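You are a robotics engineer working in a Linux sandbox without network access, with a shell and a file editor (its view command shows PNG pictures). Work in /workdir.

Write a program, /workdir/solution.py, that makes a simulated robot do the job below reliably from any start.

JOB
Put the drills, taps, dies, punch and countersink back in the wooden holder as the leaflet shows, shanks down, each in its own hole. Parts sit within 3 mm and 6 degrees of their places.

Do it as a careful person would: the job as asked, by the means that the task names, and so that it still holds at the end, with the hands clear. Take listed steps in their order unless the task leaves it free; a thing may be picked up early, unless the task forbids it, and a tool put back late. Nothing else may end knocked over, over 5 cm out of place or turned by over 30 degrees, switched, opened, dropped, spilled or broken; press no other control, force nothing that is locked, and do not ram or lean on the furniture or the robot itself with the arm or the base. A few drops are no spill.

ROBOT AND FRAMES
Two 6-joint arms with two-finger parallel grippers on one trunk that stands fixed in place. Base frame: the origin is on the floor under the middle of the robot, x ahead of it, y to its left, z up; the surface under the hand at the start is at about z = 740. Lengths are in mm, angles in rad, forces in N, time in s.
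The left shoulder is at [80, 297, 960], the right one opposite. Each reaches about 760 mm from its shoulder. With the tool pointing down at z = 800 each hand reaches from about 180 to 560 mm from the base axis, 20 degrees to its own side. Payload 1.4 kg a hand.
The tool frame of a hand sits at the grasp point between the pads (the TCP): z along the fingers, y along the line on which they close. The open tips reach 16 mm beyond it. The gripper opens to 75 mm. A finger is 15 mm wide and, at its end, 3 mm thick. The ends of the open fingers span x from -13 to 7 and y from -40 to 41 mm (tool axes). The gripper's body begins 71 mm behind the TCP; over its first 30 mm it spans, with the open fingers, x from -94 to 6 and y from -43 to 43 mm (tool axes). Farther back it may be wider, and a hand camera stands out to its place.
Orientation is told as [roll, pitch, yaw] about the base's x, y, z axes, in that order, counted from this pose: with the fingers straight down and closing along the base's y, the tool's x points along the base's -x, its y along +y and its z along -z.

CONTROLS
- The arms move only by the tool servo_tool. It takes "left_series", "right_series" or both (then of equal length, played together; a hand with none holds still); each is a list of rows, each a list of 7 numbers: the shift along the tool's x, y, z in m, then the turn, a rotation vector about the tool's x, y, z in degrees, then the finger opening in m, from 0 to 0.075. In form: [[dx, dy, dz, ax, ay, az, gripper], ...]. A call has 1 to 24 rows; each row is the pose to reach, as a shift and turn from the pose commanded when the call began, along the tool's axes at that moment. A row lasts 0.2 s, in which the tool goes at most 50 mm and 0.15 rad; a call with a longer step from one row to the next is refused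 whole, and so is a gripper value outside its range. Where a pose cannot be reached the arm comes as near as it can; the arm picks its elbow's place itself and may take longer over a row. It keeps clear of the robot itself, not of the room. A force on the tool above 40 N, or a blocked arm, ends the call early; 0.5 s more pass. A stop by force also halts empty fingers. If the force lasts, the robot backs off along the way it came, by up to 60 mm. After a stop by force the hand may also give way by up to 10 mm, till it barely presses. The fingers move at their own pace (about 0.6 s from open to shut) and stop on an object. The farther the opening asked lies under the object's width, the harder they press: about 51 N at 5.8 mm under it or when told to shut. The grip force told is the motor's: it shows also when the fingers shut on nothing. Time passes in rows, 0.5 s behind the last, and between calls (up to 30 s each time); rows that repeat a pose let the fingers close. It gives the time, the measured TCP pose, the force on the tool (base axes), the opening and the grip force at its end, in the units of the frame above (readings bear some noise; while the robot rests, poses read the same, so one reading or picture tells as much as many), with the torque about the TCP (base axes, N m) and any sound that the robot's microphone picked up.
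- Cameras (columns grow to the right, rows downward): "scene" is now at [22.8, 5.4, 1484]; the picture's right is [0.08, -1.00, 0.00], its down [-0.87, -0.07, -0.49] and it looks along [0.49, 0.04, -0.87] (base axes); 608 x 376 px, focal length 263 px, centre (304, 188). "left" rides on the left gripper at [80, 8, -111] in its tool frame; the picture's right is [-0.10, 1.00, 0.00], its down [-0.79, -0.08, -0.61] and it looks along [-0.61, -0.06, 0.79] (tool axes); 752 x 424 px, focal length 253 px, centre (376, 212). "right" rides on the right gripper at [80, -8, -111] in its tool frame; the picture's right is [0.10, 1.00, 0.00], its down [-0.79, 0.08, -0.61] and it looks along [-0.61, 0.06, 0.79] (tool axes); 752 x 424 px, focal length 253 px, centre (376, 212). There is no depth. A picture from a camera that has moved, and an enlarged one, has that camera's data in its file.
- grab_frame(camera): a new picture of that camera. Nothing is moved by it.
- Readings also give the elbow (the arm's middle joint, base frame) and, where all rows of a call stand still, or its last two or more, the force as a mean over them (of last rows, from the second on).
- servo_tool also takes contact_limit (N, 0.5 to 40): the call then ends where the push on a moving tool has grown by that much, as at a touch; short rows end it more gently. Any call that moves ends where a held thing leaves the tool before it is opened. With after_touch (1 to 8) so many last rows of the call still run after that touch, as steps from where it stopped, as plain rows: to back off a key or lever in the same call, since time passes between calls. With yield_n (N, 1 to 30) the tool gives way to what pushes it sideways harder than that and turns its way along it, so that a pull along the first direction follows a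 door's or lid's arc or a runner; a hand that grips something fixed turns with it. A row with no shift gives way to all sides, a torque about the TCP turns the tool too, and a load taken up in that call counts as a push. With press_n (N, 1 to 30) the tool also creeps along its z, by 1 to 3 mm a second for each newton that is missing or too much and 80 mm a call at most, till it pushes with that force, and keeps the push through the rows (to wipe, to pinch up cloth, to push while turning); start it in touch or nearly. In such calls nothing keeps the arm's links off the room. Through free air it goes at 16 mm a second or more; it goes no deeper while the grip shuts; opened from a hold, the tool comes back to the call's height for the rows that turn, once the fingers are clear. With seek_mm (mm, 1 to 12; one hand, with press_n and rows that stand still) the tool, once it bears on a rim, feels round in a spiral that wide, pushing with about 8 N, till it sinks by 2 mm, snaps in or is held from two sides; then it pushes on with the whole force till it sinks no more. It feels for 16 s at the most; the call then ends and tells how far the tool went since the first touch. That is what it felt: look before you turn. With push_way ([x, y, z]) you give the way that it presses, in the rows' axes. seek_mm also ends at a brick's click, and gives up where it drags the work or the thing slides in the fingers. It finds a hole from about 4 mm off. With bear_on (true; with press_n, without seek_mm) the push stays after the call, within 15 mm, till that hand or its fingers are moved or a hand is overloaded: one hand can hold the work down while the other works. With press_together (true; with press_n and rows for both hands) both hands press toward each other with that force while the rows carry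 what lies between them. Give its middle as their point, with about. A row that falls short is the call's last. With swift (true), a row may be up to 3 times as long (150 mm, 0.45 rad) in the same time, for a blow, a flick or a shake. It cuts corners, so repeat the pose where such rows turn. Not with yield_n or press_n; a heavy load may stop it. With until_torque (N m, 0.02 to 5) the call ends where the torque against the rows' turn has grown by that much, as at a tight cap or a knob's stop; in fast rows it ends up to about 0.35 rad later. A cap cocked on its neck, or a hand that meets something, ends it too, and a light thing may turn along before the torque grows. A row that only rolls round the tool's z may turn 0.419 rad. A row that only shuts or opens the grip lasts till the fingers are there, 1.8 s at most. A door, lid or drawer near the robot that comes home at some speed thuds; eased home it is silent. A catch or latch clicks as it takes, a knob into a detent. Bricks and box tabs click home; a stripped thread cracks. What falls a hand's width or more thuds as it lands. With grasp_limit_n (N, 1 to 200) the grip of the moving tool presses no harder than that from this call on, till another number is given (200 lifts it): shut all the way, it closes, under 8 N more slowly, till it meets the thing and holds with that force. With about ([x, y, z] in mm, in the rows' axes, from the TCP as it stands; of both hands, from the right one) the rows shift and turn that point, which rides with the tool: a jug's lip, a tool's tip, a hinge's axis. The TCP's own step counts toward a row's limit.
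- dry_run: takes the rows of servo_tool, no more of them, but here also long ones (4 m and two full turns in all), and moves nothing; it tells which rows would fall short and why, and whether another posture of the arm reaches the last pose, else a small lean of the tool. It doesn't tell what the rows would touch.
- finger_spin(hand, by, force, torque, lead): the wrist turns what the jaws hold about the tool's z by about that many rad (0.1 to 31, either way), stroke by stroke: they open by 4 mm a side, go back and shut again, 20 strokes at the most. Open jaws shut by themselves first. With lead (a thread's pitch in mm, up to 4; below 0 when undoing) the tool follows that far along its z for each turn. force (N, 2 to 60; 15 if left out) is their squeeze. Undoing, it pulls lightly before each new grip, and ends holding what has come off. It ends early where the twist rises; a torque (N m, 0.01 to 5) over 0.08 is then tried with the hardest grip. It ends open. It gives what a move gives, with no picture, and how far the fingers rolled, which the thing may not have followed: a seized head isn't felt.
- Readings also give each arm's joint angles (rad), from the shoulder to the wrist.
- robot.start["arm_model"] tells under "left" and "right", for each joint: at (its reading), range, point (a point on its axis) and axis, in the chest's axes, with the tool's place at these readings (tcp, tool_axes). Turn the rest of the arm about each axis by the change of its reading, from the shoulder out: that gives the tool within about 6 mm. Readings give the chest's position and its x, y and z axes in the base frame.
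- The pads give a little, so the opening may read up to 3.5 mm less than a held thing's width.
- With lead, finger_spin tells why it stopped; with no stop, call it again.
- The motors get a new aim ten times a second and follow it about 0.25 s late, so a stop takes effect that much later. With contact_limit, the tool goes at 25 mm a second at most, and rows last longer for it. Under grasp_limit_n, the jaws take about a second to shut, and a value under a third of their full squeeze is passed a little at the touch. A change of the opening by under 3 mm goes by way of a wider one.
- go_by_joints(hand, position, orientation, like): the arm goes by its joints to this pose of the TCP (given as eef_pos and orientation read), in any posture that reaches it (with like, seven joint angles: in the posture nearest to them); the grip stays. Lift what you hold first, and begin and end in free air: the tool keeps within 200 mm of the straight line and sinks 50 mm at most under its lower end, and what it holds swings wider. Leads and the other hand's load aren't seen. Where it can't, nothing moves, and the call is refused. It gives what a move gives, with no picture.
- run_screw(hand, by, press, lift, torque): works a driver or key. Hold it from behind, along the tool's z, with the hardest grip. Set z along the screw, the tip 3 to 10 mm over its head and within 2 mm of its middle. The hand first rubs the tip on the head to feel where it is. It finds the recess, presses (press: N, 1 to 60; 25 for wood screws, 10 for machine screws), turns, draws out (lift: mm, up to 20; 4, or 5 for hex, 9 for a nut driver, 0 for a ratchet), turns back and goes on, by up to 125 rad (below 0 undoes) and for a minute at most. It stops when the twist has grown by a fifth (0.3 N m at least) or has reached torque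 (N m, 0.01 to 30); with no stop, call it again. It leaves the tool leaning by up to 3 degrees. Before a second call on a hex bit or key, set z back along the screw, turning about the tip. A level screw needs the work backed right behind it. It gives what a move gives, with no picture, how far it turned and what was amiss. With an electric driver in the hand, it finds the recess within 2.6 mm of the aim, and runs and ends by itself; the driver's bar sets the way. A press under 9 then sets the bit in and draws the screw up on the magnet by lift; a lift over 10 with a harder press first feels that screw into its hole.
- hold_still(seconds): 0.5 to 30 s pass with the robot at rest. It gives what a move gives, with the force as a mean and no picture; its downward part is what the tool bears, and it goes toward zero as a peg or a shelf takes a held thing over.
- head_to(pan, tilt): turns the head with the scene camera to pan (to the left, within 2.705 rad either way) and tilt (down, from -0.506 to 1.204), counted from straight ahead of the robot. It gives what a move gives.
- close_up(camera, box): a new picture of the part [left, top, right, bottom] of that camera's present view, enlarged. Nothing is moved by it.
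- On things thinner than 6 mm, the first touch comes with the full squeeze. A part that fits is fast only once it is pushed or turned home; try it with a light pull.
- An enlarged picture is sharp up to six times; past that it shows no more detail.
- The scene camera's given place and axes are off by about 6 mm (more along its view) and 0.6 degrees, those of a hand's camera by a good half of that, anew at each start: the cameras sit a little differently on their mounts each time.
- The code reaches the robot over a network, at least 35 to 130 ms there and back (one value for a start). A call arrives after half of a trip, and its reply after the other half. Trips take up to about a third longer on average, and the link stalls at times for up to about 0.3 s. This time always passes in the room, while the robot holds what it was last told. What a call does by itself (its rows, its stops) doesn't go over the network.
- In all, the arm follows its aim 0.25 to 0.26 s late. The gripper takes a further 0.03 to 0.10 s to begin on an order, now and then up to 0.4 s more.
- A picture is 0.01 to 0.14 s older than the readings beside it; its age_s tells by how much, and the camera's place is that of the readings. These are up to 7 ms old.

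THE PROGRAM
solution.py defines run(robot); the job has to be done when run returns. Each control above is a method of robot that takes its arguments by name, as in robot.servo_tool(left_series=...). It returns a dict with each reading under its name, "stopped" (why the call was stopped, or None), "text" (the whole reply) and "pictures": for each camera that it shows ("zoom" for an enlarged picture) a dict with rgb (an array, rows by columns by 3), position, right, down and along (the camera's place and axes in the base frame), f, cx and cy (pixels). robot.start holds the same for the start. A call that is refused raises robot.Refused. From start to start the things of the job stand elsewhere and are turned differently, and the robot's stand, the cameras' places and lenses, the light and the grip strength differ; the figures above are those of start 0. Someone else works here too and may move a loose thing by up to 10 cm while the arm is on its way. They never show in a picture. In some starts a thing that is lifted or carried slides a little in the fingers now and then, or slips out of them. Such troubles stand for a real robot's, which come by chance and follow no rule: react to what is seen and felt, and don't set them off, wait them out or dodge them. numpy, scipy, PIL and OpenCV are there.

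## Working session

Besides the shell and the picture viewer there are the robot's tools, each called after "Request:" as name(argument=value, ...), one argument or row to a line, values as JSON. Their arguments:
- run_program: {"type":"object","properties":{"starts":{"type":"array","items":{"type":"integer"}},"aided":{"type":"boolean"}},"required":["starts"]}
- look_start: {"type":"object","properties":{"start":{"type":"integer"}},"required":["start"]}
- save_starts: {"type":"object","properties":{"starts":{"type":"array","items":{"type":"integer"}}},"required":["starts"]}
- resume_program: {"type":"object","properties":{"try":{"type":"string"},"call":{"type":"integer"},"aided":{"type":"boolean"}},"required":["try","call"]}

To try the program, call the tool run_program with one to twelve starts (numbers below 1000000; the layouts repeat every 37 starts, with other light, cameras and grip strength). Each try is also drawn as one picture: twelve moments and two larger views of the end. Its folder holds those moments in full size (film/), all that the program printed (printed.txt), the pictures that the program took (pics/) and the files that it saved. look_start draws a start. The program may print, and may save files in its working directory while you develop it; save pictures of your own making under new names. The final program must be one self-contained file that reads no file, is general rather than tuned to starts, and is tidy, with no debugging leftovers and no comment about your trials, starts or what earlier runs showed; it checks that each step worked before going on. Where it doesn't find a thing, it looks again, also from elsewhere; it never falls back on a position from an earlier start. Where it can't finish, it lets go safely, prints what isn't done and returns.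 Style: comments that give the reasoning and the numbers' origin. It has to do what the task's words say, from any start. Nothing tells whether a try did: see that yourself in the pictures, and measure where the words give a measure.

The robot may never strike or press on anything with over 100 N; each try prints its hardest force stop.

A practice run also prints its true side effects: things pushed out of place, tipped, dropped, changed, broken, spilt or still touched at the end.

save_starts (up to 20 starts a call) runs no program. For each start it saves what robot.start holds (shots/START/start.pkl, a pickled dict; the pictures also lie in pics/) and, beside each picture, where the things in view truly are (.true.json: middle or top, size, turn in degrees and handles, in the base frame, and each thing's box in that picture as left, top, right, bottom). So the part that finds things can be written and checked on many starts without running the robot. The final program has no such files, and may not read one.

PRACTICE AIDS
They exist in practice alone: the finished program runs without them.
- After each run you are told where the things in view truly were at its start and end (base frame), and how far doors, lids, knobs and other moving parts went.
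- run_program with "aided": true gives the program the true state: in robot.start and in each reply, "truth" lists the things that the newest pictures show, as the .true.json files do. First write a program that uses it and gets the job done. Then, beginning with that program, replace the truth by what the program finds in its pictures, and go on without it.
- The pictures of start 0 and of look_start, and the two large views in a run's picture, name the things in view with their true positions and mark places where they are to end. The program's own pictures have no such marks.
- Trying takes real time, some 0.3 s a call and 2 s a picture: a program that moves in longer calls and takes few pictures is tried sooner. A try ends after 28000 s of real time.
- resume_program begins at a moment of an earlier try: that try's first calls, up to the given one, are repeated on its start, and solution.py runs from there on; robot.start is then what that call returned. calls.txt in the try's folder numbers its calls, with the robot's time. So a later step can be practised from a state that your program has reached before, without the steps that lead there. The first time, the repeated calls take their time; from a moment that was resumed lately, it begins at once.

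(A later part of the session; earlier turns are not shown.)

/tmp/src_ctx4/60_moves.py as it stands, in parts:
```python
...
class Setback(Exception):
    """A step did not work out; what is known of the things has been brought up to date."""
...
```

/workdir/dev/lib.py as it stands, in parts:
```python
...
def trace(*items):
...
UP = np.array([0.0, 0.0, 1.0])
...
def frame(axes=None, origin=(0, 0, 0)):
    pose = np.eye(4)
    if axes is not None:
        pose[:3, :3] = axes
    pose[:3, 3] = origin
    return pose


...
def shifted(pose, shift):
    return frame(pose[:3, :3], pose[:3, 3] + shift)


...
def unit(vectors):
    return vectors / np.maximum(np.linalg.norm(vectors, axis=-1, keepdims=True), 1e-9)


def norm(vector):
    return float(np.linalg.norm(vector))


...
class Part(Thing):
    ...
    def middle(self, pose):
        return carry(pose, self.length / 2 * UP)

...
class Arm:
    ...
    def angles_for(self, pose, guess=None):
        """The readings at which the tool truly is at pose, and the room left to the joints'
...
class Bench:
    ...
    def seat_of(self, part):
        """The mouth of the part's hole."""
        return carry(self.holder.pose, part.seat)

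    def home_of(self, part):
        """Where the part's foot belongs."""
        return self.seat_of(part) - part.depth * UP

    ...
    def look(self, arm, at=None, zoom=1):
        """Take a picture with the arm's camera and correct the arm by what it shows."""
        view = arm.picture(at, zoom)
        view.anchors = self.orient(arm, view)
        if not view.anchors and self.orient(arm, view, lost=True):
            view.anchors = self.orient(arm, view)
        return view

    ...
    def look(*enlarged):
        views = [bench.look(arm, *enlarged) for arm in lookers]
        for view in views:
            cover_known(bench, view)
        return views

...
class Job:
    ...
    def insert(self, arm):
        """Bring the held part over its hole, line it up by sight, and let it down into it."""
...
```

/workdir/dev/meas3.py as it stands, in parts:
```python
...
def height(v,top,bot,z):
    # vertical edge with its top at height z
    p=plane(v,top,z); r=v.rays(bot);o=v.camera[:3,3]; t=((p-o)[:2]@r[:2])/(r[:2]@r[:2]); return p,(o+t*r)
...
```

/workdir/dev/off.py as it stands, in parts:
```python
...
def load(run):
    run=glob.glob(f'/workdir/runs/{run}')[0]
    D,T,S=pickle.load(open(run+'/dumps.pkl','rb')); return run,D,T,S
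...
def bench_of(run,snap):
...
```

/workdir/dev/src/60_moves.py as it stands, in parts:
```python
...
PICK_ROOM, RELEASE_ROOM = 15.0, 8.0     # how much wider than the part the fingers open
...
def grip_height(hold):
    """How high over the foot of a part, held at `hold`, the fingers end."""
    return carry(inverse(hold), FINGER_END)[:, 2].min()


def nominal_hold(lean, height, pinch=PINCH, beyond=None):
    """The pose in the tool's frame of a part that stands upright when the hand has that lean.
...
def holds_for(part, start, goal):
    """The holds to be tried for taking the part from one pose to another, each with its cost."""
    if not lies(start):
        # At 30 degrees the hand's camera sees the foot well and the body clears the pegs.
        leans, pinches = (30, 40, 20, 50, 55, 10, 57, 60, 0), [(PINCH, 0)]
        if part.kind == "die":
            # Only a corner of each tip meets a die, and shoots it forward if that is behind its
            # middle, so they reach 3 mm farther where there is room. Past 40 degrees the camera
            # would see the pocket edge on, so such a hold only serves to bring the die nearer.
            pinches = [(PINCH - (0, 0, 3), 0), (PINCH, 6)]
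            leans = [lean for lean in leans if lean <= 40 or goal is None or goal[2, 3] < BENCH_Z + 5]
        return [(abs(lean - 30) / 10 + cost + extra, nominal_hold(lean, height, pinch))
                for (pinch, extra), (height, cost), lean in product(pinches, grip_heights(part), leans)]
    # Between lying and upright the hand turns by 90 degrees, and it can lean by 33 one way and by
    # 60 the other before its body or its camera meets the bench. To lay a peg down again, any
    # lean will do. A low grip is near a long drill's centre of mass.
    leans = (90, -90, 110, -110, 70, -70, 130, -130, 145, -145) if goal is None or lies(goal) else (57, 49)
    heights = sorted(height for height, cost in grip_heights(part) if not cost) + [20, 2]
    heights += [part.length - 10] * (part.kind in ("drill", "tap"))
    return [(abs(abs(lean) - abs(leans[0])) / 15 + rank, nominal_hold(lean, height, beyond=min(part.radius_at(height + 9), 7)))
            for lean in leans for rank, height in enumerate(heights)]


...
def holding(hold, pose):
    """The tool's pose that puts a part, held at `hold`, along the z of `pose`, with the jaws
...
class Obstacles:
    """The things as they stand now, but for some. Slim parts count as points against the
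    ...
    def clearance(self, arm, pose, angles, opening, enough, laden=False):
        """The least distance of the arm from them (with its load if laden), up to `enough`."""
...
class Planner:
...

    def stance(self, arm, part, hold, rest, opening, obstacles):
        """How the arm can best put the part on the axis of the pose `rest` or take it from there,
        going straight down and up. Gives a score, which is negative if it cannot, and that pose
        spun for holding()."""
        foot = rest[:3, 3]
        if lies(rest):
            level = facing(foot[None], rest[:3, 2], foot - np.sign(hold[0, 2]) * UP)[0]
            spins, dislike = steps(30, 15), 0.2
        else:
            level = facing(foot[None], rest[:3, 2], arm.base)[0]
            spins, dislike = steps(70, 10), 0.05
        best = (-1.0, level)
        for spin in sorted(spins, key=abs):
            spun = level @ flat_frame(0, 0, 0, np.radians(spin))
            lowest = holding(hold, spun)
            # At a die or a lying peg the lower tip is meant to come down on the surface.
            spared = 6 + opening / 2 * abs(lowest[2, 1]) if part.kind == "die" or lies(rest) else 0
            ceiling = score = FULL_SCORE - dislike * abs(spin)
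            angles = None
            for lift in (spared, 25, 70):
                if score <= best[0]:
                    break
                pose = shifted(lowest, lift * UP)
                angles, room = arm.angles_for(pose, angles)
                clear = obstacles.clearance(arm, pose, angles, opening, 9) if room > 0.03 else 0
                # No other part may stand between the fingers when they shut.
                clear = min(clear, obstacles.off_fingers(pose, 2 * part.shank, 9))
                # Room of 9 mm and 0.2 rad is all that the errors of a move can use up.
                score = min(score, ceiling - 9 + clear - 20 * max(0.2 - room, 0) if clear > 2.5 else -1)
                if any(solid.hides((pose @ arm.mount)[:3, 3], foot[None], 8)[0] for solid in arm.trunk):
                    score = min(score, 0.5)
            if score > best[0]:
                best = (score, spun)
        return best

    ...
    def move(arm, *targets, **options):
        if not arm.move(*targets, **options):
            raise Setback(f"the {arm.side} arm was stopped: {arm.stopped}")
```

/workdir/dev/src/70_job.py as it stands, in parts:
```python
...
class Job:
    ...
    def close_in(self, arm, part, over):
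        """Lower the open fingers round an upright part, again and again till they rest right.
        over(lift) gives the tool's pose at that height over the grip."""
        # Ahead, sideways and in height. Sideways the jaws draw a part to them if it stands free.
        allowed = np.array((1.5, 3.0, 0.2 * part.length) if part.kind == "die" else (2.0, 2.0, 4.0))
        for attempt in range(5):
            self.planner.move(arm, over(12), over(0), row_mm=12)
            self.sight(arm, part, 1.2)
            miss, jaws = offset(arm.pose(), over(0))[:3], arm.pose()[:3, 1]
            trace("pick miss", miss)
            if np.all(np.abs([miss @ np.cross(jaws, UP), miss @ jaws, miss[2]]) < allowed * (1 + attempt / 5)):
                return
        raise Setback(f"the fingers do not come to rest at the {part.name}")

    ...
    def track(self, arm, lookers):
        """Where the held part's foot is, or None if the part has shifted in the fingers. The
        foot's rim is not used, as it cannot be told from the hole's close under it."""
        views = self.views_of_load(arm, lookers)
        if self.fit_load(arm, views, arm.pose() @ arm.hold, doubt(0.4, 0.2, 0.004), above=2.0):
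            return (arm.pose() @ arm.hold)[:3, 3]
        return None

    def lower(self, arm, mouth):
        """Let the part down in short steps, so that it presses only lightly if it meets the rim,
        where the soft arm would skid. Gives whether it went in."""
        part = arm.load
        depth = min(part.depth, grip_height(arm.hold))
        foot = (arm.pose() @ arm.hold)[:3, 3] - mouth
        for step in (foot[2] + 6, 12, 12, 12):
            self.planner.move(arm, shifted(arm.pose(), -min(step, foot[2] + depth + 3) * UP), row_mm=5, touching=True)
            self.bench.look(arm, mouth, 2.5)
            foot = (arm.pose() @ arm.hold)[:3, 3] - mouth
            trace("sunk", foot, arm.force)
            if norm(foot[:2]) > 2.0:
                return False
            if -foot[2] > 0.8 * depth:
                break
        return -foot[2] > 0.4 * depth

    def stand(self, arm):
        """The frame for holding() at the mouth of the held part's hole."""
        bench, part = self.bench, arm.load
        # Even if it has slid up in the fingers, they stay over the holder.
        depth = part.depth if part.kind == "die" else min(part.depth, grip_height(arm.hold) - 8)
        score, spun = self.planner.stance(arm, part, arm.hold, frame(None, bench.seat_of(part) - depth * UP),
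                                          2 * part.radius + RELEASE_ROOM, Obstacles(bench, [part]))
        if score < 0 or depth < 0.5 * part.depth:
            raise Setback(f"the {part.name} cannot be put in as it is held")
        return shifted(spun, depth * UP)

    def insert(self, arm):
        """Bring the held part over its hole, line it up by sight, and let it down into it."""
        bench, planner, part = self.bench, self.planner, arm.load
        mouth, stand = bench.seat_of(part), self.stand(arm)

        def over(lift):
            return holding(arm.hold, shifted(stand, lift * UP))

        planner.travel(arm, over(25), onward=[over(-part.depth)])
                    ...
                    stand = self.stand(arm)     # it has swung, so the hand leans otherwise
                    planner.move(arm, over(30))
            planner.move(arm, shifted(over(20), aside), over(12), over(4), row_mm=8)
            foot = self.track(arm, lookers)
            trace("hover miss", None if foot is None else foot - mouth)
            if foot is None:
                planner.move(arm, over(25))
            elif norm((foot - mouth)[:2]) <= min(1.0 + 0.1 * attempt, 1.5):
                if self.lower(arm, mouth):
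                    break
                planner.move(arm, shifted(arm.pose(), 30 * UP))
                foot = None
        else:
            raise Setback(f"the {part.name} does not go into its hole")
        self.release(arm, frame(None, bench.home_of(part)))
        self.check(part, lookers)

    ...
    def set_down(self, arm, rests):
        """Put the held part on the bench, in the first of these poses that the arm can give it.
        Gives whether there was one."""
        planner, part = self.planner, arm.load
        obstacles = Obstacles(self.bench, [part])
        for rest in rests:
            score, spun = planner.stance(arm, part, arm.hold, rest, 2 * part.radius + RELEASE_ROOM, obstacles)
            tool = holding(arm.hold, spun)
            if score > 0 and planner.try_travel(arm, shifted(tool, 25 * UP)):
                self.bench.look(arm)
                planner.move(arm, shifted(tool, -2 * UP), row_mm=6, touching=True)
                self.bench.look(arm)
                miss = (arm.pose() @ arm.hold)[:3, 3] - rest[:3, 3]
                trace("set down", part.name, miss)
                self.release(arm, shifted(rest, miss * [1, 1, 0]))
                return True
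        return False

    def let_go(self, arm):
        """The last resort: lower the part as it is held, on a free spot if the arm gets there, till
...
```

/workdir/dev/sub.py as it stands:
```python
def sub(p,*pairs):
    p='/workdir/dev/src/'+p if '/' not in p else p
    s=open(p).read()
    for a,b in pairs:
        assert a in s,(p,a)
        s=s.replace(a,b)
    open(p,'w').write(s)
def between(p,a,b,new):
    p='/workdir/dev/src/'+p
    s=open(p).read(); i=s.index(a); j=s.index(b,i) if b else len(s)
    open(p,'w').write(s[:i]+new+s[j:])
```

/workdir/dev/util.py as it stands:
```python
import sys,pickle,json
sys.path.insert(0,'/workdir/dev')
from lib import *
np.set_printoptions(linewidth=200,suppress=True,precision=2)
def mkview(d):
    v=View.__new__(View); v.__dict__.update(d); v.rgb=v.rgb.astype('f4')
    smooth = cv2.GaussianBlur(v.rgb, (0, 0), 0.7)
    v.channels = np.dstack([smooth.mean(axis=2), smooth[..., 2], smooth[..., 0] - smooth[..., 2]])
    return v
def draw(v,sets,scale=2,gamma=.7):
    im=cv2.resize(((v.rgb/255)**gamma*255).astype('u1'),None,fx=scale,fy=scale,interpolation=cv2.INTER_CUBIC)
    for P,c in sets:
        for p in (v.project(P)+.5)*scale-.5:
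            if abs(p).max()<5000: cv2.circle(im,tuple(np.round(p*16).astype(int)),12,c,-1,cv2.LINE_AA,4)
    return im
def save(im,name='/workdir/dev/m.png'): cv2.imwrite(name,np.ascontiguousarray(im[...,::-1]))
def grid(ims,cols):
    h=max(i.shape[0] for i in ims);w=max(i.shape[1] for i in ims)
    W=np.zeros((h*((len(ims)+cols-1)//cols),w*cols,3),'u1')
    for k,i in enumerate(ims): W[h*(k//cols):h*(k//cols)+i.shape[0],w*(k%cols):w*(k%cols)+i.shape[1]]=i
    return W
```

```bash
cd /workdir/dev; cat > t44.py <<'E'
# insertion statistics
import glob,re,sys,numpy as np,collections
np.set_printoptions(suppress=True,precision=1,linewidth=200)
st=collections.defaultdict(list); dr=collections.defaultdict(list)
for f in sorted(g for p in sys.argv[1:] for g in glob.glob(f'/workdir/runs/{p}_start*/trace.txt')):
    name=None; hov=low=0; last=None
    for l in open(f):
        m=re.match(r'#(\d+) grip (.*) \[(\w+) (\d+)',l)
        if m and m[2]!=name: name=m[2]; hov=low=0
        m=re.match(r'#\d+ hover miss \[(.*)\]',l)
        if m: hov+=1; last=np.array(m[1].split(),float)
        m=re.match(r'#\d+ sunk \[(.*?)\]',l)
        if m and last is not None:
            low+=1; s=np.array(m[1].split(),float); dr[name.split()[-1]].append(np.r_[s-last,s[2]]); last=None
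        m=re.match(r'#\d+ check (.*?) \[',l)
        if m and hov: st[m[1]].append((hov,low)); hov=low=0
for k,v in st.items():
    v=np.array(v); print(f'{k:14}','hovers',v[:,0].mean().round(1),np.sort(v[:,0])[-4:],'lowers',v[:,1].mean().round(1),np.sort(v[:,1])[-4:])
for k,v in dr.items():
    v=np.array(v); bad=v[:,3]>-1.2
    print(k,len(v),'failed',bad.sum(),'drift ok',v[~bad,:2].mean(0),v[~bad,:2].std(0),'drift failed',v[bad,:2].mean(0) if bad.any() else '',v[bad,:2].std(0) if bad.any() else '')
E
python3 t44.py 026 027 028; python3 tt.py 028_start61 500 570 "M8 die" 2>&1 | grep -E "hover|sunk|SETB"| cut -c1-110 | head -40;  python3 tt.py 028_start58 160 200 "punch" 2>&1 | cut -c1-110 | head -40
```

```text
14 mm drill    hovers 3.9 [5 6 7 7] lowers 1.1 [1 1 1 2]
10.2 mm drill  hovers 3.8 [5 5 6 7] lowers 1.0 [1 1 1 1]
8.5 mm drill   hovers 3.4 [5 5 5 9] lowers 1.1 [1 1 1 2]
6.8 mm drill   hovers 2.7 [3 4 5 8] lowers 1.1 [1 1 1 2]
punch          hovers 3.8 [5 7 7 9] lowers 1.1 [1 1 2 2]
M16 tap        hovers 3.2 [4 4 6 7] lowers 1.1 [1 1 1 2]
M12 tap        hovers 2.8 [4 5 6 6] lowers 1.0 [1 1 1 1]
M10 tap        hovers 3.1 [4 5 5 7] lowers 1.0 [1 1 1 1]
M8 tap         hovers 3.5 [5 6 6 8] lowers 1.0 [1 1 1 1]
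M16 die        hovers 2.6 [3 4 4 5] lowers 1.0 [1 1 1 1]
M12 die        hovers 2.5 [3 3 5 5] lowers 1.1 [1 1 2 2]
M10 die        hovers 2.9 [4 4 5 5] lowers 1.1 [1 1 1 2]
countersink    hovers 3.2 [3 5 6 8] lowers 1.0 [1 1 1 1]
M8 die         hovers 7.4 [12 13 15 16] lowers 3.0 [5 6 6 7]
drill 67 failed 3 drift ok [ 0.1 -0.1] [0.6 0.5] drift failed [ 0.2 -0.1] [0.2 0.3]
punch 18 failed 1 drift ok [ 0.2 -0.1] [0.5 0.4] drift failed [ 2.5 -2. ] [0. 0.]
tap 65 failed 1 drift ok [ 0.4 -0.1] [0.5 0.4] drift failed [0.9 0.5] [0. 0.]
die 93 failed 30 drift ok [0.8 0.1] [0.7 0.7] drift failed [1.8 1.8] [3.9 3.5]
countersink 15 failed 0 drift ok [ 0.3 -0.3] [0.8 0.4] drift failed  
#515 hover miss [-2.4 0.69 0.53]
#517 hover miss [-3.53 -0.42 0.64]
#519 hover miss [1.02 -0.13 7.06]
#521 sunk [3.14 1.92 0.38] [-3.2 -1.4 2.7]
#525 hover miss [2.56 0.56 7.72]
#527 hover miss [-0.96 -2.67 2.11]
#529 hover miss [-0.86 0.09 2.73]
#531 sunk [1.12 1.9 -1.6] [0.1 1 2.1]
#535 hover miss [2.92 1.48 5.93]
#537 hover miss [0.27 1.93 4.91]
#539 hover miss [-0.7 1.07 6.14]
#541 sunk [1.15 1.91 -3.81] [-1.9 -0.3 1.7]
#545 hover miss [0.41 -0.26 4.82]
#547 sunk [2.13 1.01 -1.69] [0.1 0 1.4]
#551 hover miss [1.89 0.25 6.52]
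#553 hover miss [1 0.32 6.31]
#555 sunk [2.47 1.73 -3.88] [-1.7 -0.6 2.4]
#559 hover miss [0.78 2.15 6.87]
#561 hover miss [-0.6 0.63 6.43]
#563 sunk [1.24 1.97 -1.55] [-1.1 -0.5 2.5]
#564 SETBACK the M8 die does not go into its hole
   true@161 [-71.1 158.3  49. ] tilt 0 yaw -134
#162 examine punch [-70.35 157.55 4.91] [0.07 0 -0.02] [0.92 0.67]
#165 pick miss [-3.1 -0.5 -0.27]
#167 pick miss [1.5 1.72 3.27]
#168 gap punch 8.7
#169 SETBACK the punch cannot be put in as it is held
#171 SETBACK the punch cannot be put in as it is held
   true@176 [-145.9 -251.8   21. ] tilt 91 yaw 90
   true@178 [-145.9 -263.8    8. ] tilt 91 yaw 89
#178 set down punch [8.15 -1.29 8.61]
   true@183 [-144.9 -328.8    5. ] tilt 90 yaw 91
#185 grip punch None
#185 staging punch [-103 -310 5]
#188 examine punch [-100.27 -266 5] [-0.09 -0.07 0.1] [0.05 0.83]
#188 SETBACK the punch is not where it was
#195 settle punch [-139.31 -116.26 -2.92] 90.93
#195 grip punch None
#195 staging punch [-103 -310 5]
#198 examine punch [-101.77 -328.61 5.01] [-0.24 -0.15 0.18] [0.94 1]
```

```bash
cd /workdir/dev; export OMP_NUM_THREADS=1; grep -E "grip punch" ../runs/028_start58/trace.txt ../runs/028_start69/trace.txt; cat > /tmp/q.py <<'E'
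import sys; sys.path.insert(0,'/workdir/dev')
from off import *
for rn in ('028_start58','028_start69'):
  run,D,T,S=load(rn)
  d=[d for d in D if d[0]=='examine' and d[4]=='punch' or d[0]=='gauge' and any(a['load']=='punch' for a in d[3]['arms'])][0]
  B,J=bench_of(run,d[3]); P=J.planner; p=B.names['punch']; g=frame(None,B.home_of(p)); ob=Obstacles(B,[p])
  print(rn,d[0],d[2][0][0],B.arms[0].error.round(3))
  for arm in B.arms[:1]:
    for h in (48,44,37,33):
        row=[]
        for l in (50,55,57,59,60,62,65):
            hold=nominal_hold(l,h); s,spun=P.stance(arm,p,hold,g,18,ob)
            pose=holding(hold,spun); 
            rooms=[arm.angles_for(shifted(pose,z*UP))[1] for z in (0,25,70)]
            row.append(f"{l}:{s:.0f} r{min(rooms):.2f} c{ob.clearance(arm,pose,arm.angles_for(pose)[0],18,9):.0f} pick {P.stance(arm,p,hold,B.rack.pose@frame(None,p.slot),25,ob)[0]:.0f}")
        print(h,' | '.join(row))
E
python3 /tmp/q.py
```

```text
../runs/028_start58/trace.txt:#159 grip punch [left 60 25]
../runs/028_start58/trace.txt:#185 grip punch None
../runs/028_start58/trace.txt:#195 grip punch None
../runs/028_start58/trace.txt:#209 grip punch [right 33 25]
../runs/028_start69/trace.txt:#198 grip punch [left 60 25]
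028_start58 examine 162 [ 0.01  0.01 -0.   -0.04  0.04 -0.06 -7.01 -6.85  2.62]
48 50:-1 r-1.00 c7 pick 17 | 55:-1 r-1.00 c8 pick 17 | 57:-1 r-1.00 c8 pick 17 | 59:-1 r-1.00 c9 pick 17 | 60:-1 r-0.02 c9 pick 17 | 62:17 r0.19 c9 pick 17 | 65:17 r0.36 c9 pick 17
44 50:-1 r-1.00 c6 pick 17 | 55:-1 r-1.00 c6 pick 17 | 57:-1 r-1.00 c7 pick 17 | 59:-1 r-1.00 c8 pick 17 | 60:-1 r0.01 c8 pick 17 | 62:16 r0.20 c8 pick 16 | 65:17 r0.37 c9 pick 14
37 50:-1 r-1.00 c4 pick 17 | 55:-1 r-1.00 c5 pick 15 | 57:-1 r-1.00 c6 pick 14 | 59:-1 r-1.00 c6 pick 14 | 60:14 r0.05 c6 pick 14 | 62:16 r0.17 c9 pick 12 | 65:11 r0.34 c4 pick -1
33 50:-1 r-1.00 c4 pick 15 | 55:-1 r-1.00 c4 pick 13 | 57:-1 r-1.00 c4 pick 13 | 59:-1 r-1.00 c5 pick 13 | 60:13 r0.07 c5 pick 13 | 62:16 r0.18 c9 pick 12 | 65:-1 r0.38 c-2 pick -1
028_start69 gauge 216 [ 0.    0.01  0.01  0.04 -0.    0.02 -0.2  11.48  2.32]
48 50:-1 r-1.00 c7 pick 17 | 55:-1 r-1.00 c8 pick 17 | 57:-1 r0.02 c8 pick 17 | 59:17 r0.21 c9 pick 17 | 60:17 r0.28 c9 pick 17 | 62:17 r0.38 c9 pick 17 | 65:17 r0.50 c9 pick 17
44 50:-1 r-1.00 c6 pick 17 | 55:-1 r-1.00 c6 pick 17 | 57:14 r0.04 c7 pick 17 | 59:16 r0.22 c8 pick 17 | 60:16 r0.22 c9 pick 17 | 62:16 r0.34 c9 pick 16 | 65:17 r0.51 c9 pick 14
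37 50:-1 r-1.00 c4 pick 17 | 55:-1 r-1.00 c5 pick 15 | 57:14 r0.08 c6 pick 14 | 59:16 r0.18 c9 pick 14 | 60:16 r0.24 c9 pick 14 | 62:16 r0.35 c9 pick 13 | 65:14 r0.34 c7 pick 11
33 50:-1 r-1.00 c4 pick 15 | 55:-1 r-1.00 c4 pick 14 | 57:12 r0.10 c4 pick 14 | 59:16 r0.19 c9 pick 14 | 60:16 r0.25 c9 pick 14 | 62:16 r0.36 c9 pick 13 | 65:14 r0.35 c7 pick 11
```

```bash
cd /workdir/dev; cat > /tmp/e4.py <<'E'
import sys; sys.path.insert(0,'/workdir/dev')
from sub import *
sub('60_moves.py',
('''(30, 40, 20, 50, 55, 10, 57, 60, 0)''','''(30, 40, 20, 50, 55, 10, 57, 60, 0, 63, 66)'''),
('''    def stance(self, arm, part, hold, rest, opening, obstacles):
        """How the arm can best put the part on the axis of the pose `rest` or take it from there,
        going straight down and up. Gives a score, which is negative if it cannot, and that pose
        spun for holding()."""
        foot = rest[:3, 3]
''','''    def stance(self, arm, part, hold, rest, opening, obstacles):
        """How the arm can best put the part on the axis of the pose `rest` or take it from there,
        going straight down and up. Gives a score, which is negative if it cannot, and that pose
        spun for holding()."""
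        foot = rest[:3, 3]
        # A hold that is only planned will come out a little otherwise, so it has to leave more room.
        least_room, least_clear = (0.0, 1.0) if arm.load is part and hold is arm.hold else (0.03, 2.5)
'''),
('''if room > 0.03 else 0''','''if room > least_room else 0'''),
('''if clear > 2.5 else -1)''','''if clear > least_clear else -1)'''))
between('70_job.py','    def stand(self, arm):','    def insert(self, arm):','''    def slide_in(self, arm, mouth, lookers):
        """Let a die down. If it comes to lie on the rim of its pocket, slide it toward the middle
        till it drops in. Gives whether it did."""
        depth = min(arm.load.depth, grip_height(arm.hold))
        step = ((arm.pose() @ arm.hold)[2, 3] - mouth[2] + 6) * -UP
        for _ in range(4):
            self.planner.move(arm, shifted(arm.pose(), step), row_mm=5, touching=True)
            foot = self.track(arm, lookers)
            trace("sunk", None if foot is None else foot - mouth, arm.force)
            if foot is None or norm((foot - mouth)[:2]) > 7:
                break
            aside = (foot - mouth) * [1, 1, 0]
            if foot[2] < mouth[2] - 0.4 * depth and norm(aside) < 2.0:
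                return True
            # The soft arm lags some 2 mm behind where the die drags on the wood.
            step = -3 * UP - (aside + 2 * unit(aside) if norm(aside) > 1.2 else 0)
        return False

    def stand(self, arm):
        """The frame for holding() at the mouth of the held part's hole."""
        bench, part = self.bench, arm.load
        # Even if it has slid up in the fingers, they stay over the holder. It needs only to be
        # started into its hole, far enough to drop the rest of the way.
        above, least = (0, 1.3) if part.kind == "die" else (8, 0.5 * part.depth)
        depth = min(part.depth, grip_height(arm.hold) - above)
        score, spun = self.planner.stance(arm, part, arm.hold, frame(None, bench.seat_of(part) - depth * UP),
                                          2 * part.radius + RELEASE_ROOM, Obstacles(bench, [part]))
        if score < 0 or depth < least:
            raise Setback(f"the {part.name} cannot be put in as it is held")
        return shifted(spun, depth * UP)

''')
sub('70_job.py',
('''                if self.lower(arm, mouth):
                    break
''','''                if self.slide_in(arm, mouth, lookers) if part.kind == "die" else self.lower(arm, mouth):
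                    break
'''),
('''        """Let the part down in short steps, so that it presses only lightly if it meets the rim,''','''        """Let a peg down in short steps, so that it presses only lightly if it meets the rim,'''),
('''                self.bench.look(arm)
                planner.move(arm, shifted(tool, -2 * UP), row_mm=6, touching=True)
                self.bench.look(arm)
                miss = (arm.pose() @ arm.hold)[:3, 3] - rest[:3, 3]
                trace("set down", part.name, miss)
''','''                self.bench.look(arm)
                # What falls the last bit would roll or topple, so the aim lies under the bench.
                for under in (4, 9):
                    planner.move(arm, shifted(tool, -under * UP), row_mm=6, touching=True)
                    self.bench.look(arm)
                    miss = part.middle(arm.pose() @ arm.hold) - part.middle(rest)
                    trace("set down", part.name, miss)
                    if miss[2] < 1:
                        break
'''))
E
python3 /tmp/e4.py && ./build.sh dev/harness.py; python3 tt.py 028_start76 375 402 "M16 die" 2>&1 | cut -c1-110 | head -40; grep -E "^#(38[5-9]|39[0-9]) orient" ../runs/028_start76/trace.txt | cut -c1-120
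```

```text
   true@376 [   1.6 -349.     9. ] tilt 0 yaw -92
#376 sunk [1.02 -0.34 -12.8] [0.9 -0.2 1.7]
#378 sunk [0.86 -0.78 -23.76] [-1.9 1.3 3.6]
#382 check countersink [0.69 0.67] 0.62
#382 settle countersink [0.12 0.1 -0.99] 0.49
#382 grip M16 die [left 30 60]
#388 examine M16 die [2.06 -349.52 0] [0.68 2.95 0.33] [0.74 1]
#391 examine M16 die [2.04 -349.53 0] [-0.35 -0.16 -0.53] [0.73 1]
#391 pick miss [-1.64 0.93 -2.69]
#393 examine M16 die [1.92 -349.54 0] [-0.21 -0.5 0.06] [0.82 1]
#393 pick miss [-1.91 -0.04 1.5]
#395 examine M16 die [1.81 -349.7 0] [-0.57 -0.67 -0.98] [0.72 1]
#395 pick miss [-3.07 0.73 -0.43]
#397 examine M16 die [2.1 -349.56 0] [0.66 0.7 0.95] [0.93 1]
#397 pick miss [7.94 -2.32 5.44]
#399 examine M16 die [2.15 -349.56 -0] [-0.44 0.19 -1.15] [0.74 1]
#399 pick miss [-2.66 0.8 -3.33]
#399 SETBACK the fingers do not come to rest at the M16 die
#400 grip M16 die [left 30 60]
```

```bash
cd /workdir/dev; cat > /tmp/e5.py <<'E'
import sys; sys.path.insert(0,'/workdir/dev')
from sub import *
sub('70_job.py',
('''        # Ahead, sideways and in height. Sideways the jaws draw a part to them if it stands free.
        allowed = np.array((1.5, 3.0, 0.2 * part.length) if part.kind == "die" else (2.0, 2.0, 4.0))
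''','''        # Ahead, sideways and in height. The higher a die, the more of the tips meets it, and
        # sideways the jaws draw it to them.
        allowed = np.array((0.17 * part.length, 3.0, 0.2 * part.length) if part.kind == "die" else (2.0, 2.0, 4.0))
'''))
E
python3 /tmp/e5.py && ./build.sh dev/harness.py; export OMP_NUM_THREADS=1; python3 t13.py 21 12 25 | cut -c1-200
```

```text
21 moves 176 solo 0 way 8 minapart 36 19 left [] []
12 moves 179 solo 0 way 8 minapart 39 19 left [] []
25 moves 184 solo 0 way 8 minapart 39 21 left [] []
```

Request:
run_program(
  starts=[40,61,58,41,50,66],
  aided=true,
)

```text
start 40: the program ran to its end; ended at 516 s after 692 calls; force stops 0; side effects: none; picture: runs/029_start40/film.png
truly, at the start (base frame, mm): smallest twist drill middle [504.0, 383.0, 782.0], turned -104.0 degrees; smallest thread tap middle [429.0, 444.0, 773.0], turned -64.0 degrees; small twist drill middle [419.0, 403.0, 784.0], turned -24.0 degrees; small thread tap middle [514.0, 423.0, 780.0], turned 16.0 degrees; large twist drill middle [557.0, 413.0, 789.0], turned 56.0 degrees; large thread tap middle [547.0, 372.0, 782.0], turned 96.0 degrees; largest twist drill middle [386.0, 455.0, 798.0], turned 136.0 degrees; largest thread tap middle [462.0, 393.0, 785.0], turned 176.0 degrees; red dot punch middle [472.0, 434.0, 789.0], turned -144.0 degrees; gold countersink middle [313.0, 116.0, 767.0], turned 157.0 degrees; smallest thread die middle [554.0, -145.0, 744.0], turned 49.0 degrees; small thread die middle [462.0, -8.0, 745.0], turned 38.0 degrees; large thread die middle [385.0, 146.0, 747.0], turned 59.0 degrees; largest thread die middle [372.0, -14.0, 749.0], turned 11.0 degrees; roller link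 middle [370.0, -320.0, 754.0], turned -76.0 degrees; roller link middle [378.0, -409.0, 754.0], turned -110.0 degrees
truly, at the end (base frame, mm): smallest twist drill middle [542.0, 284.0, 785.0], turned -115.0 degrees; smallest thread tap middle [500.0, 284.0, 776.0], turned -84.0 degrees; small twist drill middle [542.0, 238.0, 787.0], turned -47.0 degrees; small thread tap middle [500.0, 238.0, 783.0], turned -6.0 degrees; large twist drill middle [542.0, 186.0, 792.0], turned 30.0 degrees; large thread tap middle [500.0, 186.0, 785.0], turned 73.0 degrees; largest twist drill middle [542.0, 128.0, 802.0], turned 91.0 degrees; largest thread tap middle [500.0, 128.0, 788.0], turned 143.0 degrees; red dot punch middle [542.0, 74.0, 792.0], turned -164.0 degrees; gold countersink middle [500.0, 74.0, 775.0], turned 165.0 degrees; smallest thread die middle [452.0, 285.0, 759.0], turned 94.0 degrees; small thread die middle [453.0, 238.0, 760.0], turned 68.0 degrees; large thread die middle [451.0, 186.0, 762.0], turned 58.0 degrees; largest thread die middle [453.0, 128.0, 764.0], turned 34.0 degrees; pin link middle [345.0, -228.0, 760.0], turned -83.0 degrees; pin link middle [413.0, -234.0, 760.0], turned -95.0 degrees
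All the parts are in the holder.
calls 692 clock 516 real 757 seated 14 setbacks 2 lost 0

start 61: the program ran to its end; ended at 500 s after 602 calls; force stops 0; side effects: none; picture: runs/029_start61/film.png
truly, at the start (base frame, mm): smallest twist drill middle [567.0, 266.0, 782.0], turned -86.0 degrees; smallest thread tap middle [476.0, 301.0, 773.0], turned -46.0 degrees; small twist drill middle [480.0, 259.0, 784.0], turned -6.0 degrees; small thread tap middle [564.0, 308.0, 780.0], turned 34.0 degrees; large twist drill middle [608.0, 311.0, 789.0], turned 74.0 degrees; large thread tap middle [611.0, 269.0, 782.0], turned 114.0 degrees; largest twist drill middle [433.0, 298.0, 798.0], turned 154.0 degrees; largest thread tap middle [524.0, 263.0, 785.0], turned -166.0 degrees; red dot punch middle [520.0, 305.0, 789.0], turned -126.0 degrees; gold countersink middle [352.0, 137.0, 767.0], turned 17.0 degrees; smallest thread die middle [361.0, -293.0, 744.0], turned 34.0 degrees; small thread die middle [431.0, -183.0, 745.0], turned -177.0 degrees; large thread die middle [608.0, -317.0, 747.0], turned -86.0 degrees; largest thread die middle [498.0, -125.0, 749.0], turned -109.0 degrees; white wash rack middle [522.0, 284.0, 752.0], turned -86.0 degrees; pin link middle [395.0, -378.0, 760.0], turned -83.0 degrees
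truly, at the end (base frame, mm): smallest twist drill middle [592.0, 134.0, 785.0], turned -99.0 degrees; smallest thread tap middle [550.0, 134.0, 776.0], turned -65.0 degrees; small twist drill middle [592.0, 88.0, 787.0], turned -21.0 degrees; small thread tap middle [550.0, 88.0, 783.0], turned 11.0 degrees; large twist drill middle [592.0, 36.0, 792.0], turned 46.0 degrees; large thread tap middle [550.0, 36.0, 785.0], turned 89.0 degrees; largest twist drill middle [592.0, -22.0, 802.0], turned 124.0 degrees; largest thread tap middle [550.0, -22.0, 788.0], turned 176.0 degrees; red dot punch middle [592.0, -76.0, 792.0], turned -153.0 degrees; gold countersink middle [550.0, -76.0, 775.0], turned 18.0 degrees; smallest thread die middle [503.0, 134.0, 759.0], turned 77.0 degrees; small thread die middle [503.0, 88.0, 760.0], turned -162.0 degrees; large thread die middle [502.0, 35.0, 762.0], turned 28.0 degrees; largest thread die middle [502.0, -22.0, 764.0], turned 172.0 degrees; pin link middle [395.0, -378.0, 760.0], turned -83.0 degrees; white wash rack middle [522.0, 284.0, 752.0], turned -86.0 degrees
truly, parts that move: door lever turns from 0 (shut) to 40 (open) degrees: -0 at the start, -0 to -0 on the way, -0 at the end
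All the parts are in the holder.
calls 602 clock 500 real 682 seated 14 setbacks 1 lost 1

start 58: the program ran to its end; ended at 457 s after 558 calls; force stops 0; side effects: none; picture: runs/029_start58/film.png
truly, at the start (base frame, mm): smallest twist drill middle [570.0, 197.0, 782.0], turned -94.0 degrees; smallest thread tap middle [485.0, 246.0, 773.0], turned -54.0 degrees; small twist drill middle [482.0, 204.0, 784.0], turned -14.0 degrees; small thread tap middle [573.0, 239.0, 780.0], turned 26.0 degrees; large twist drill middle [617.0, 236.0, 789.0], turned 66.0 degrees; large thread tap middle [614.0, 194.0, 782.0], turned 106.0 degrees; largest twist drill middle [442.0, 249.0, 798.0], turned 146.0 degrees; largest thread tap middle [526.0, 201.0, 785.0], turned -174.0 degrees; red dot punch middle [529.0, 243.0, 789.0], turned -134.0 degrees; gold countersink middle [419.0, 117.0, 767.0], turned 84.0 degrees; smallest thread die middle [566.0, -243.0, 744.0], turned 119.0 degrees; small thread die middle [477.0, 21.0, 745.0], turned 38.0 degrees; large thread die middle [645.0, -282.0, 747.0], turned -64.0 degrees; largest thread die middle [478.0, -79.0, 749.0], turned -4.0 degrees; door lever middle [239.0, 472.0, 1021.0], turned to -0.0 degrees (shut 0.0, open 40.0); white wash rack middle [528.0, 222.0, 752.0], turned -94.0 degrees
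truly, at the end (base frame, mm): smallest twist drill middle [642.0, 84.0, 785.0], turned -100.0 degrees; smallest thread tap middle [600.0, 84.0, 776.0], turned -68.0 degrees; small twist drill middle [642.0, 38.0, 787.0], turned -26.0 degrees; small thread tap middle [600.0, 38.0, 783.0], turned 7.0 degrees; large twist drill middle [642.0, -14.0, 792.0], turned 44.0 degrees; large thread tap middle [600.0, -14.0, 785.0], turned 86.0 degrees; largest twist drill middle [642.0, -72.0, 802.0], turned 128.0 degrees; largest thread tap middle [600.0, -72.0, 788.0], turned 164.0 degrees; red dot punch middle [642.0, -126.0, 792.0], turned -167.0 degrees; gold countersink middle [600.0, -126.0, 775.0], turned 53.0 degrees; smallest thread die middle [552.0, 83.0, 759.0], turned 150.0 degrees; small thread die middle [552.0, 37.0, 760.0], turned 53.0 degrees; large thread die middle [552.0, -14.0, 762.0], turned -49.0 degrees; largest thread die middle [551.0, -72.0, 764.0], turned -17.0 degrees; door lever middle [239.0, 472.0, 1021.0], turned to -0.0 degrees (shut 0.0, open 40.0); white wash rack middle [527.0, 222.0, 752.0], turned -94.0 degrees
truly, parts that move: door lever turns from 0 (shut) to 40 (open) degrees: -0 at the start, -0 to -0 on the way, -0 at the end
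All the parts are in the holder.
calls 558 clock 457 real 657 seated 14 setbacks 1 lost 1

start 41: the program ran to its end; ended at 452 s after 516 calls; force stops 0; side effects: none; picture: runs/029_start41/film.png
truly, at the start (base frame, mm): smallest twist drill middle [397.0, 244.0, 782.0], turned -54.0 degrees; smallest thread tap middle [301.0, 226.0, 773.0], turned -14.0 degrees; small twist drill middle [326.0, 192.0, 784.0], turned 26.0 degrees; small thread tap middle [373.0, 278.0, 780.0], turned 66.0 degrees; large twist drill middle [408.0, 304.0, 789.0], turned 106.0 degrees; large thread tap middle [433.0, 270.0, 782.0], turned 146.0 degrees; largest twist drill middle [266.0, 200.0, 798.0], turned -174.0 degrees; largest thread tap middle [362.0, 218.0, 785.0], turned -134.0 degrees; red dot punch middle [337.0, 252.0, 789.0], turned -94.0 degrees; gold countersink middle [205.0, 201.0, 767.0], turned -40.0 degrees; smallest thread die middle [277.0, -27.0, 744.0], turned -96.0 degrees; small thread die middle [422.0, -140.0, 745.0], turned 82.0 degrees; large thread die middle [246.0, 48.0, 747.0], turned -156.0 degrees; largest thread die middle [356.0, -125.0, 749.0], turned -116.0 degrees; white wash rack middle [349.0, 235.0, 752.0], turned -54.0 degrees; leaflet middle [545.0, 60.0, 887.0], turned -89.0 degrees
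truly, at the end (base frame, mm): smallest twist drill middle [442.0, 134.0, 785.0], turned -46.0 degrees; smallest thread tap middle [400.0, 134.0, 776.0], turned -19.0 degrees; small twist drill middle [442.0, 88.0, 787.0], turned 20.0 degrees; small thread tap middle [400.0, 88.0, 783.0], turned 39.0 degrees; large twist drill middle [442.0, 36.0, 792.0], turned 71.0 degrees; large thread tap middle [400.0, 36.0, 785.0], turned 113.0 degrees; largest twist drill middle [442.0, -22.0, 802.0], turned -177.0 degrees; largest thread tap middle [400.0, -22.0, 788.0], turned -152.0 degrees; red dot punch middle [442.0, -76.0, 792.0], turned -97.0 degrees; gold countersink middle [400.0, -76.0, 775.0], turned -141.0 degrees; smallest thread die middle [351.0, 134.0, 759.0], turned -102.0 degrees; small thread die middle [353.0, 88.0, 760.0], turned 62.0 degrees; large thread die middle [352.0, 35.0, 762.0], turned -105.0 degrees; largest thread die middle [352.0, -22.0, 764.0], turned 167.0 degrees; white wash rack middle [349.0, 235.0, 752.0], turned -54.0 degrees; pin link middle [313.0, -384.0, 760.0], turned -95.0 degrees
truly, parts that move: door lever turns from 0 (shut) to 40 (open) degrees: -0 at the start, -0 to -0 on the way, -0 at the end
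All the parts are in the holder.
calls 516 clock 452 real 628 seated 14 setbacks 1 lost 0

start 50: the program ran to its end; ended at 540 s after 635 calls; force stops 1, the hardest at 40 N; side effects: none; picture: runs/029_start50/film.png
truly, at the start (base frame, mm): smallest twist drill middle [401.0, 140.0, 782.0], turned -95.0 degrees; smallest thread tap middle [316.0, 189.0, 773.0], turned -55.0 degrees; small twist drill middle [313.0, 147.0, 784.0], turned -15.0 degrees; small thread tap middle [404.0, 182.0, 780.0], turned 25.0 degrees; large twist drill middle [448.0, 179.0, 789.0], turned 65.0 degrees; large thread tap middle [444.0, 137.0, 782.0], turned 105.0 degrees; largest twist drill middle [272.0, 193.0, 798.0], turned 145.0 degrees; largest thread tap middle [357.0, 144.0, 785.0], turned -175.0 degrees; red dot punch middle [360.0, 186.0, 789.0], turned -135.0 degrees; gold countersink middle [266.0, 258.0, 767.0], turned 79.0 degrees; smallest thread die middle [423.0, -205.0, 744.0], turned 117.0 degrees; small thread die middle [259.0, -58.0, 745.0], turned -108.0 degrees; large thread die middle [214.0, -191.0, 747.0], turned -80.0 degrees; largest thread die middle [272.0, -319.0, 749.0], turned 41.0 degrees; white wash rack middle [358.0, 165.0, 752.0], turned -95.0 degrees; leaflet middle [560.0, -7.0, 887.0], turned -93.0 degrees
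truly, at the end (base frame, mm): smallest twist drill middle [442.0, 83.0, 785.0], turned -99.0 degrees; smallest thread tap middle [400.0, 83.0, 776.0], turned -52.0 degrees; small twist drill middle [442.0, 37.0, 787.0], turned -17.0 degrees; small thread tap middle [400.0, 37.0, 783.0], turned 8.0 degrees; large twist drill middle [442.0, -15.0, 792.0], turned 43.0 degrees; large thread tap middle [400.0, -14.0, 785.0], turned 88.0 degrees; largest twist drill middle [442.0, -72.0, 802.0], turned 124.0 degrees; largest thread tap middle [400.0, -73.0, 788.0], turned 146.0 degrees; red dot punch middle [442.0, -127.0, 792.0], turned -140.0 degrees; gold countersink middle [400.0, -126.0, 775.0], turned 79.0 degrees; smallest thread die middle [352.0, 84.0, 759.0], turned 145.0 degrees; small thread die middle [353.0, 38.0, 760.0], turned -159.0 degrees; large thread die middle [352.0, -14.0, 762.0], turned -120.0 degrees; largest thread die middle [352.0, -72.0, 764.0], turned 124.0 degrees; white wash rack middle [358.0, 165.0, 752.0], turned -95.0 degrees; pin link middle [313.0, -434.0, 760.0], turned -95.0 degrees
truly, parts that move: door lever turns from 0 (shut) to 40 (open) degrees: -0 at the start, -0 to -0 on the way, -0 at the end
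All the parts are in the holder.
calls 635 clock 540 real 751 seated 14 setbacks 3 lost 0

start 66: the program ran to its end; ended at 471 s after 564 calls; force stops 0; side effects: none; picture: runs/029_start66/film.png
truly, at the start (base frame, mm): smallest twist drill middle [515.0, 200.0, 782.0], turned -62.0 degrees; smallest thread tap middle [418.0, 196.0, 773.0], turned -22.0 degrees; small twist drill middle [437.0, 159.0, 784.0], turned 18.0 degrees; small thread tap middle [495.0, 238.0, 780.0], turned 58.0 degrees; large twist drill middle [534.0, 258.0, 789.0], turned 98.0 degrees; large thread tap middle [554.0, 221.0, 782.0], turned 138.0 degrees; largest twist drill middle [379.0, 175.0, 798.0], turned 178.0 degrees; largest thread tap middle [476.0, 180.0, 785.0], turned -142.0 degrees; red dot punch middle [456.0, 217.0, 789.0], turned -102.0 degrees; gold countersink middle [453.0, 317.0, 767.0], turned -82.0 degrees; smallest thread die middle [449.0, -171.0, 744.0], turned -152.0 degrees; small thread die middle [395.0, -69.0, 745.0], turned 66.0 degrees; large thread die middle [388.0, 12.0, 747.0], turned -53.0 degrees; largest thread die middle [361.0, -227.0, 749.0], turned 164.0 degrees; door lever middle [139.0, 472.0, 1021.0], turned to -0.0 degrees (shut 0.0, open 40.0); white wash rack middle [466.0, 198.0, 752.0], turned -62.0 degrees
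truly, at the end (base frame, mm): smallest twist drill middle [542.0, 84.0, 785.0], turned -83.0 degrees; smallest thread tap middle [500.0, 84.0, 776.0], turned -33.0 degrees; small twist drill middle [542.0, 38.0, 787.0], turned 11.0 degrees; small thread tap middle [500.0, 38.0, 783.0], turned 40.0 degrees; large twist drill middle [542.0, -13.0, 792.0], turned 71.0 degrees; large thread tap middle [500.0, -14.0, 785.0], turned 112.0 degrees; largest twist drill middle [542.0, -72.0, 802.0], turned 162.0 degrees; largest thread tap middle [500.0, -72.0, 788.0], turned -155.0 degrees; red dot punch middle [542.0, -126.0, 792.0], turned -120.0 degrees; gold countersink middle [500.0, -126.0, 775.0], turned -108.0 degrees; smallest thread die middle [452.0, 84.0, 759.0], turned 163.0 degrees; small thread die middle [452.0, 37.0, 760.0], turned 91.0 degrees; large thread die middle [452.0, -15.0, 762.0], turned -61.0 degrees; largest thread die middle [452.0, -72.0, 764.0], turned 170.0 degrees; white wash rack middle [465.0, 199.0, 752.0], turned -62.0 degrees; pin link middle [345.0, -428.0, 760.0], turned -83.0 degrees
truly, parts that move: door lever turns from 0 (shut) to 40 (open) degrees: -0 at the start, -0 to -0 on the way, -0 at the end
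All the parts are in the holder.
calls 564 clock 471 real 668 seated 14 setbacks 0 lost 0
```

```bash
cd /workdir/runs; for r in 029_start*; do grep -HE "SETBACK|LOST|staging|STOPPED" $r/trace.txt | sed 's/trace.txt://' | cut -c1-170; done; cd ../dev; python3 t44.py 029 | grep -E "die"
```

```text
029_start40/#22 staging M8 die [22 -385 4.5]
029_start40/#646 SETBACK the M8 die does not go into its hole
029_start40/#648 SETBACK the M8 die cannot be put in as it is held
029_start41/#344 SETBACK the left arm was stopped: out of reach
029_start50/#34 STOPPED 34 stopped in row 6 (left hand): the force on the tool passed its limit at 40 N (the readings are from after the stop); the commanded pose is now 
029_start50/#34 SETBACK the left arm was stopped: stopped in row 6 (left hand): the force on the tool passed its limit at 40 N (the readings are from after the stop); the
029_start50/#42 SETBACK the 14 mm drill cannot be made out in the fingers
029_start50/#615 SETBACK the M8 die does not go into its hole
029_start58/#443 STOPPED 443 stopped in row 1 (right hand): the held thing left the tool; the commanded pose is now the measured one
029_start58/#443 SETBACK the left arm was stopped: stopped in row 1 (right hand): the held thing left the tool; the commanded pose is now the measured one
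029_start58/#444 LOST M12 die [43.65 -367.64 31.28] 0
029_start61/#401 STOPPED 401 stopped in row 2 (right hand): the held thing left the tool; the commanded pose is now the measured one
029_start61/#401 SETBACK the left arm was stopped: stopped in row 2 (right hand): the held thing left the tool; the commanded pose is now the measured one
029_start61/#402 LOST M12 die [56.45 -448.63 30.78] 0
M16 die        hovers 2.8 [3 3 4 4] lowers 1.0 [1 1 1 1]
M12 die        hovers 3.3 [3 4 4 6] lowers 1.0 [1 1 1 1]
M10 die        hovers 3.3 [3 3 5 5] lowers 1.3 [1 1 1 3]
M8 die         hovers 7.7 [ 3  5 16 17] lowers 3.2 [1 2 6 8]
die 39 failed 19 drift ok [ 0.6 -0.1] [0.7 0.6] drift failed [1.7 0.7] [1.  1.5]
```

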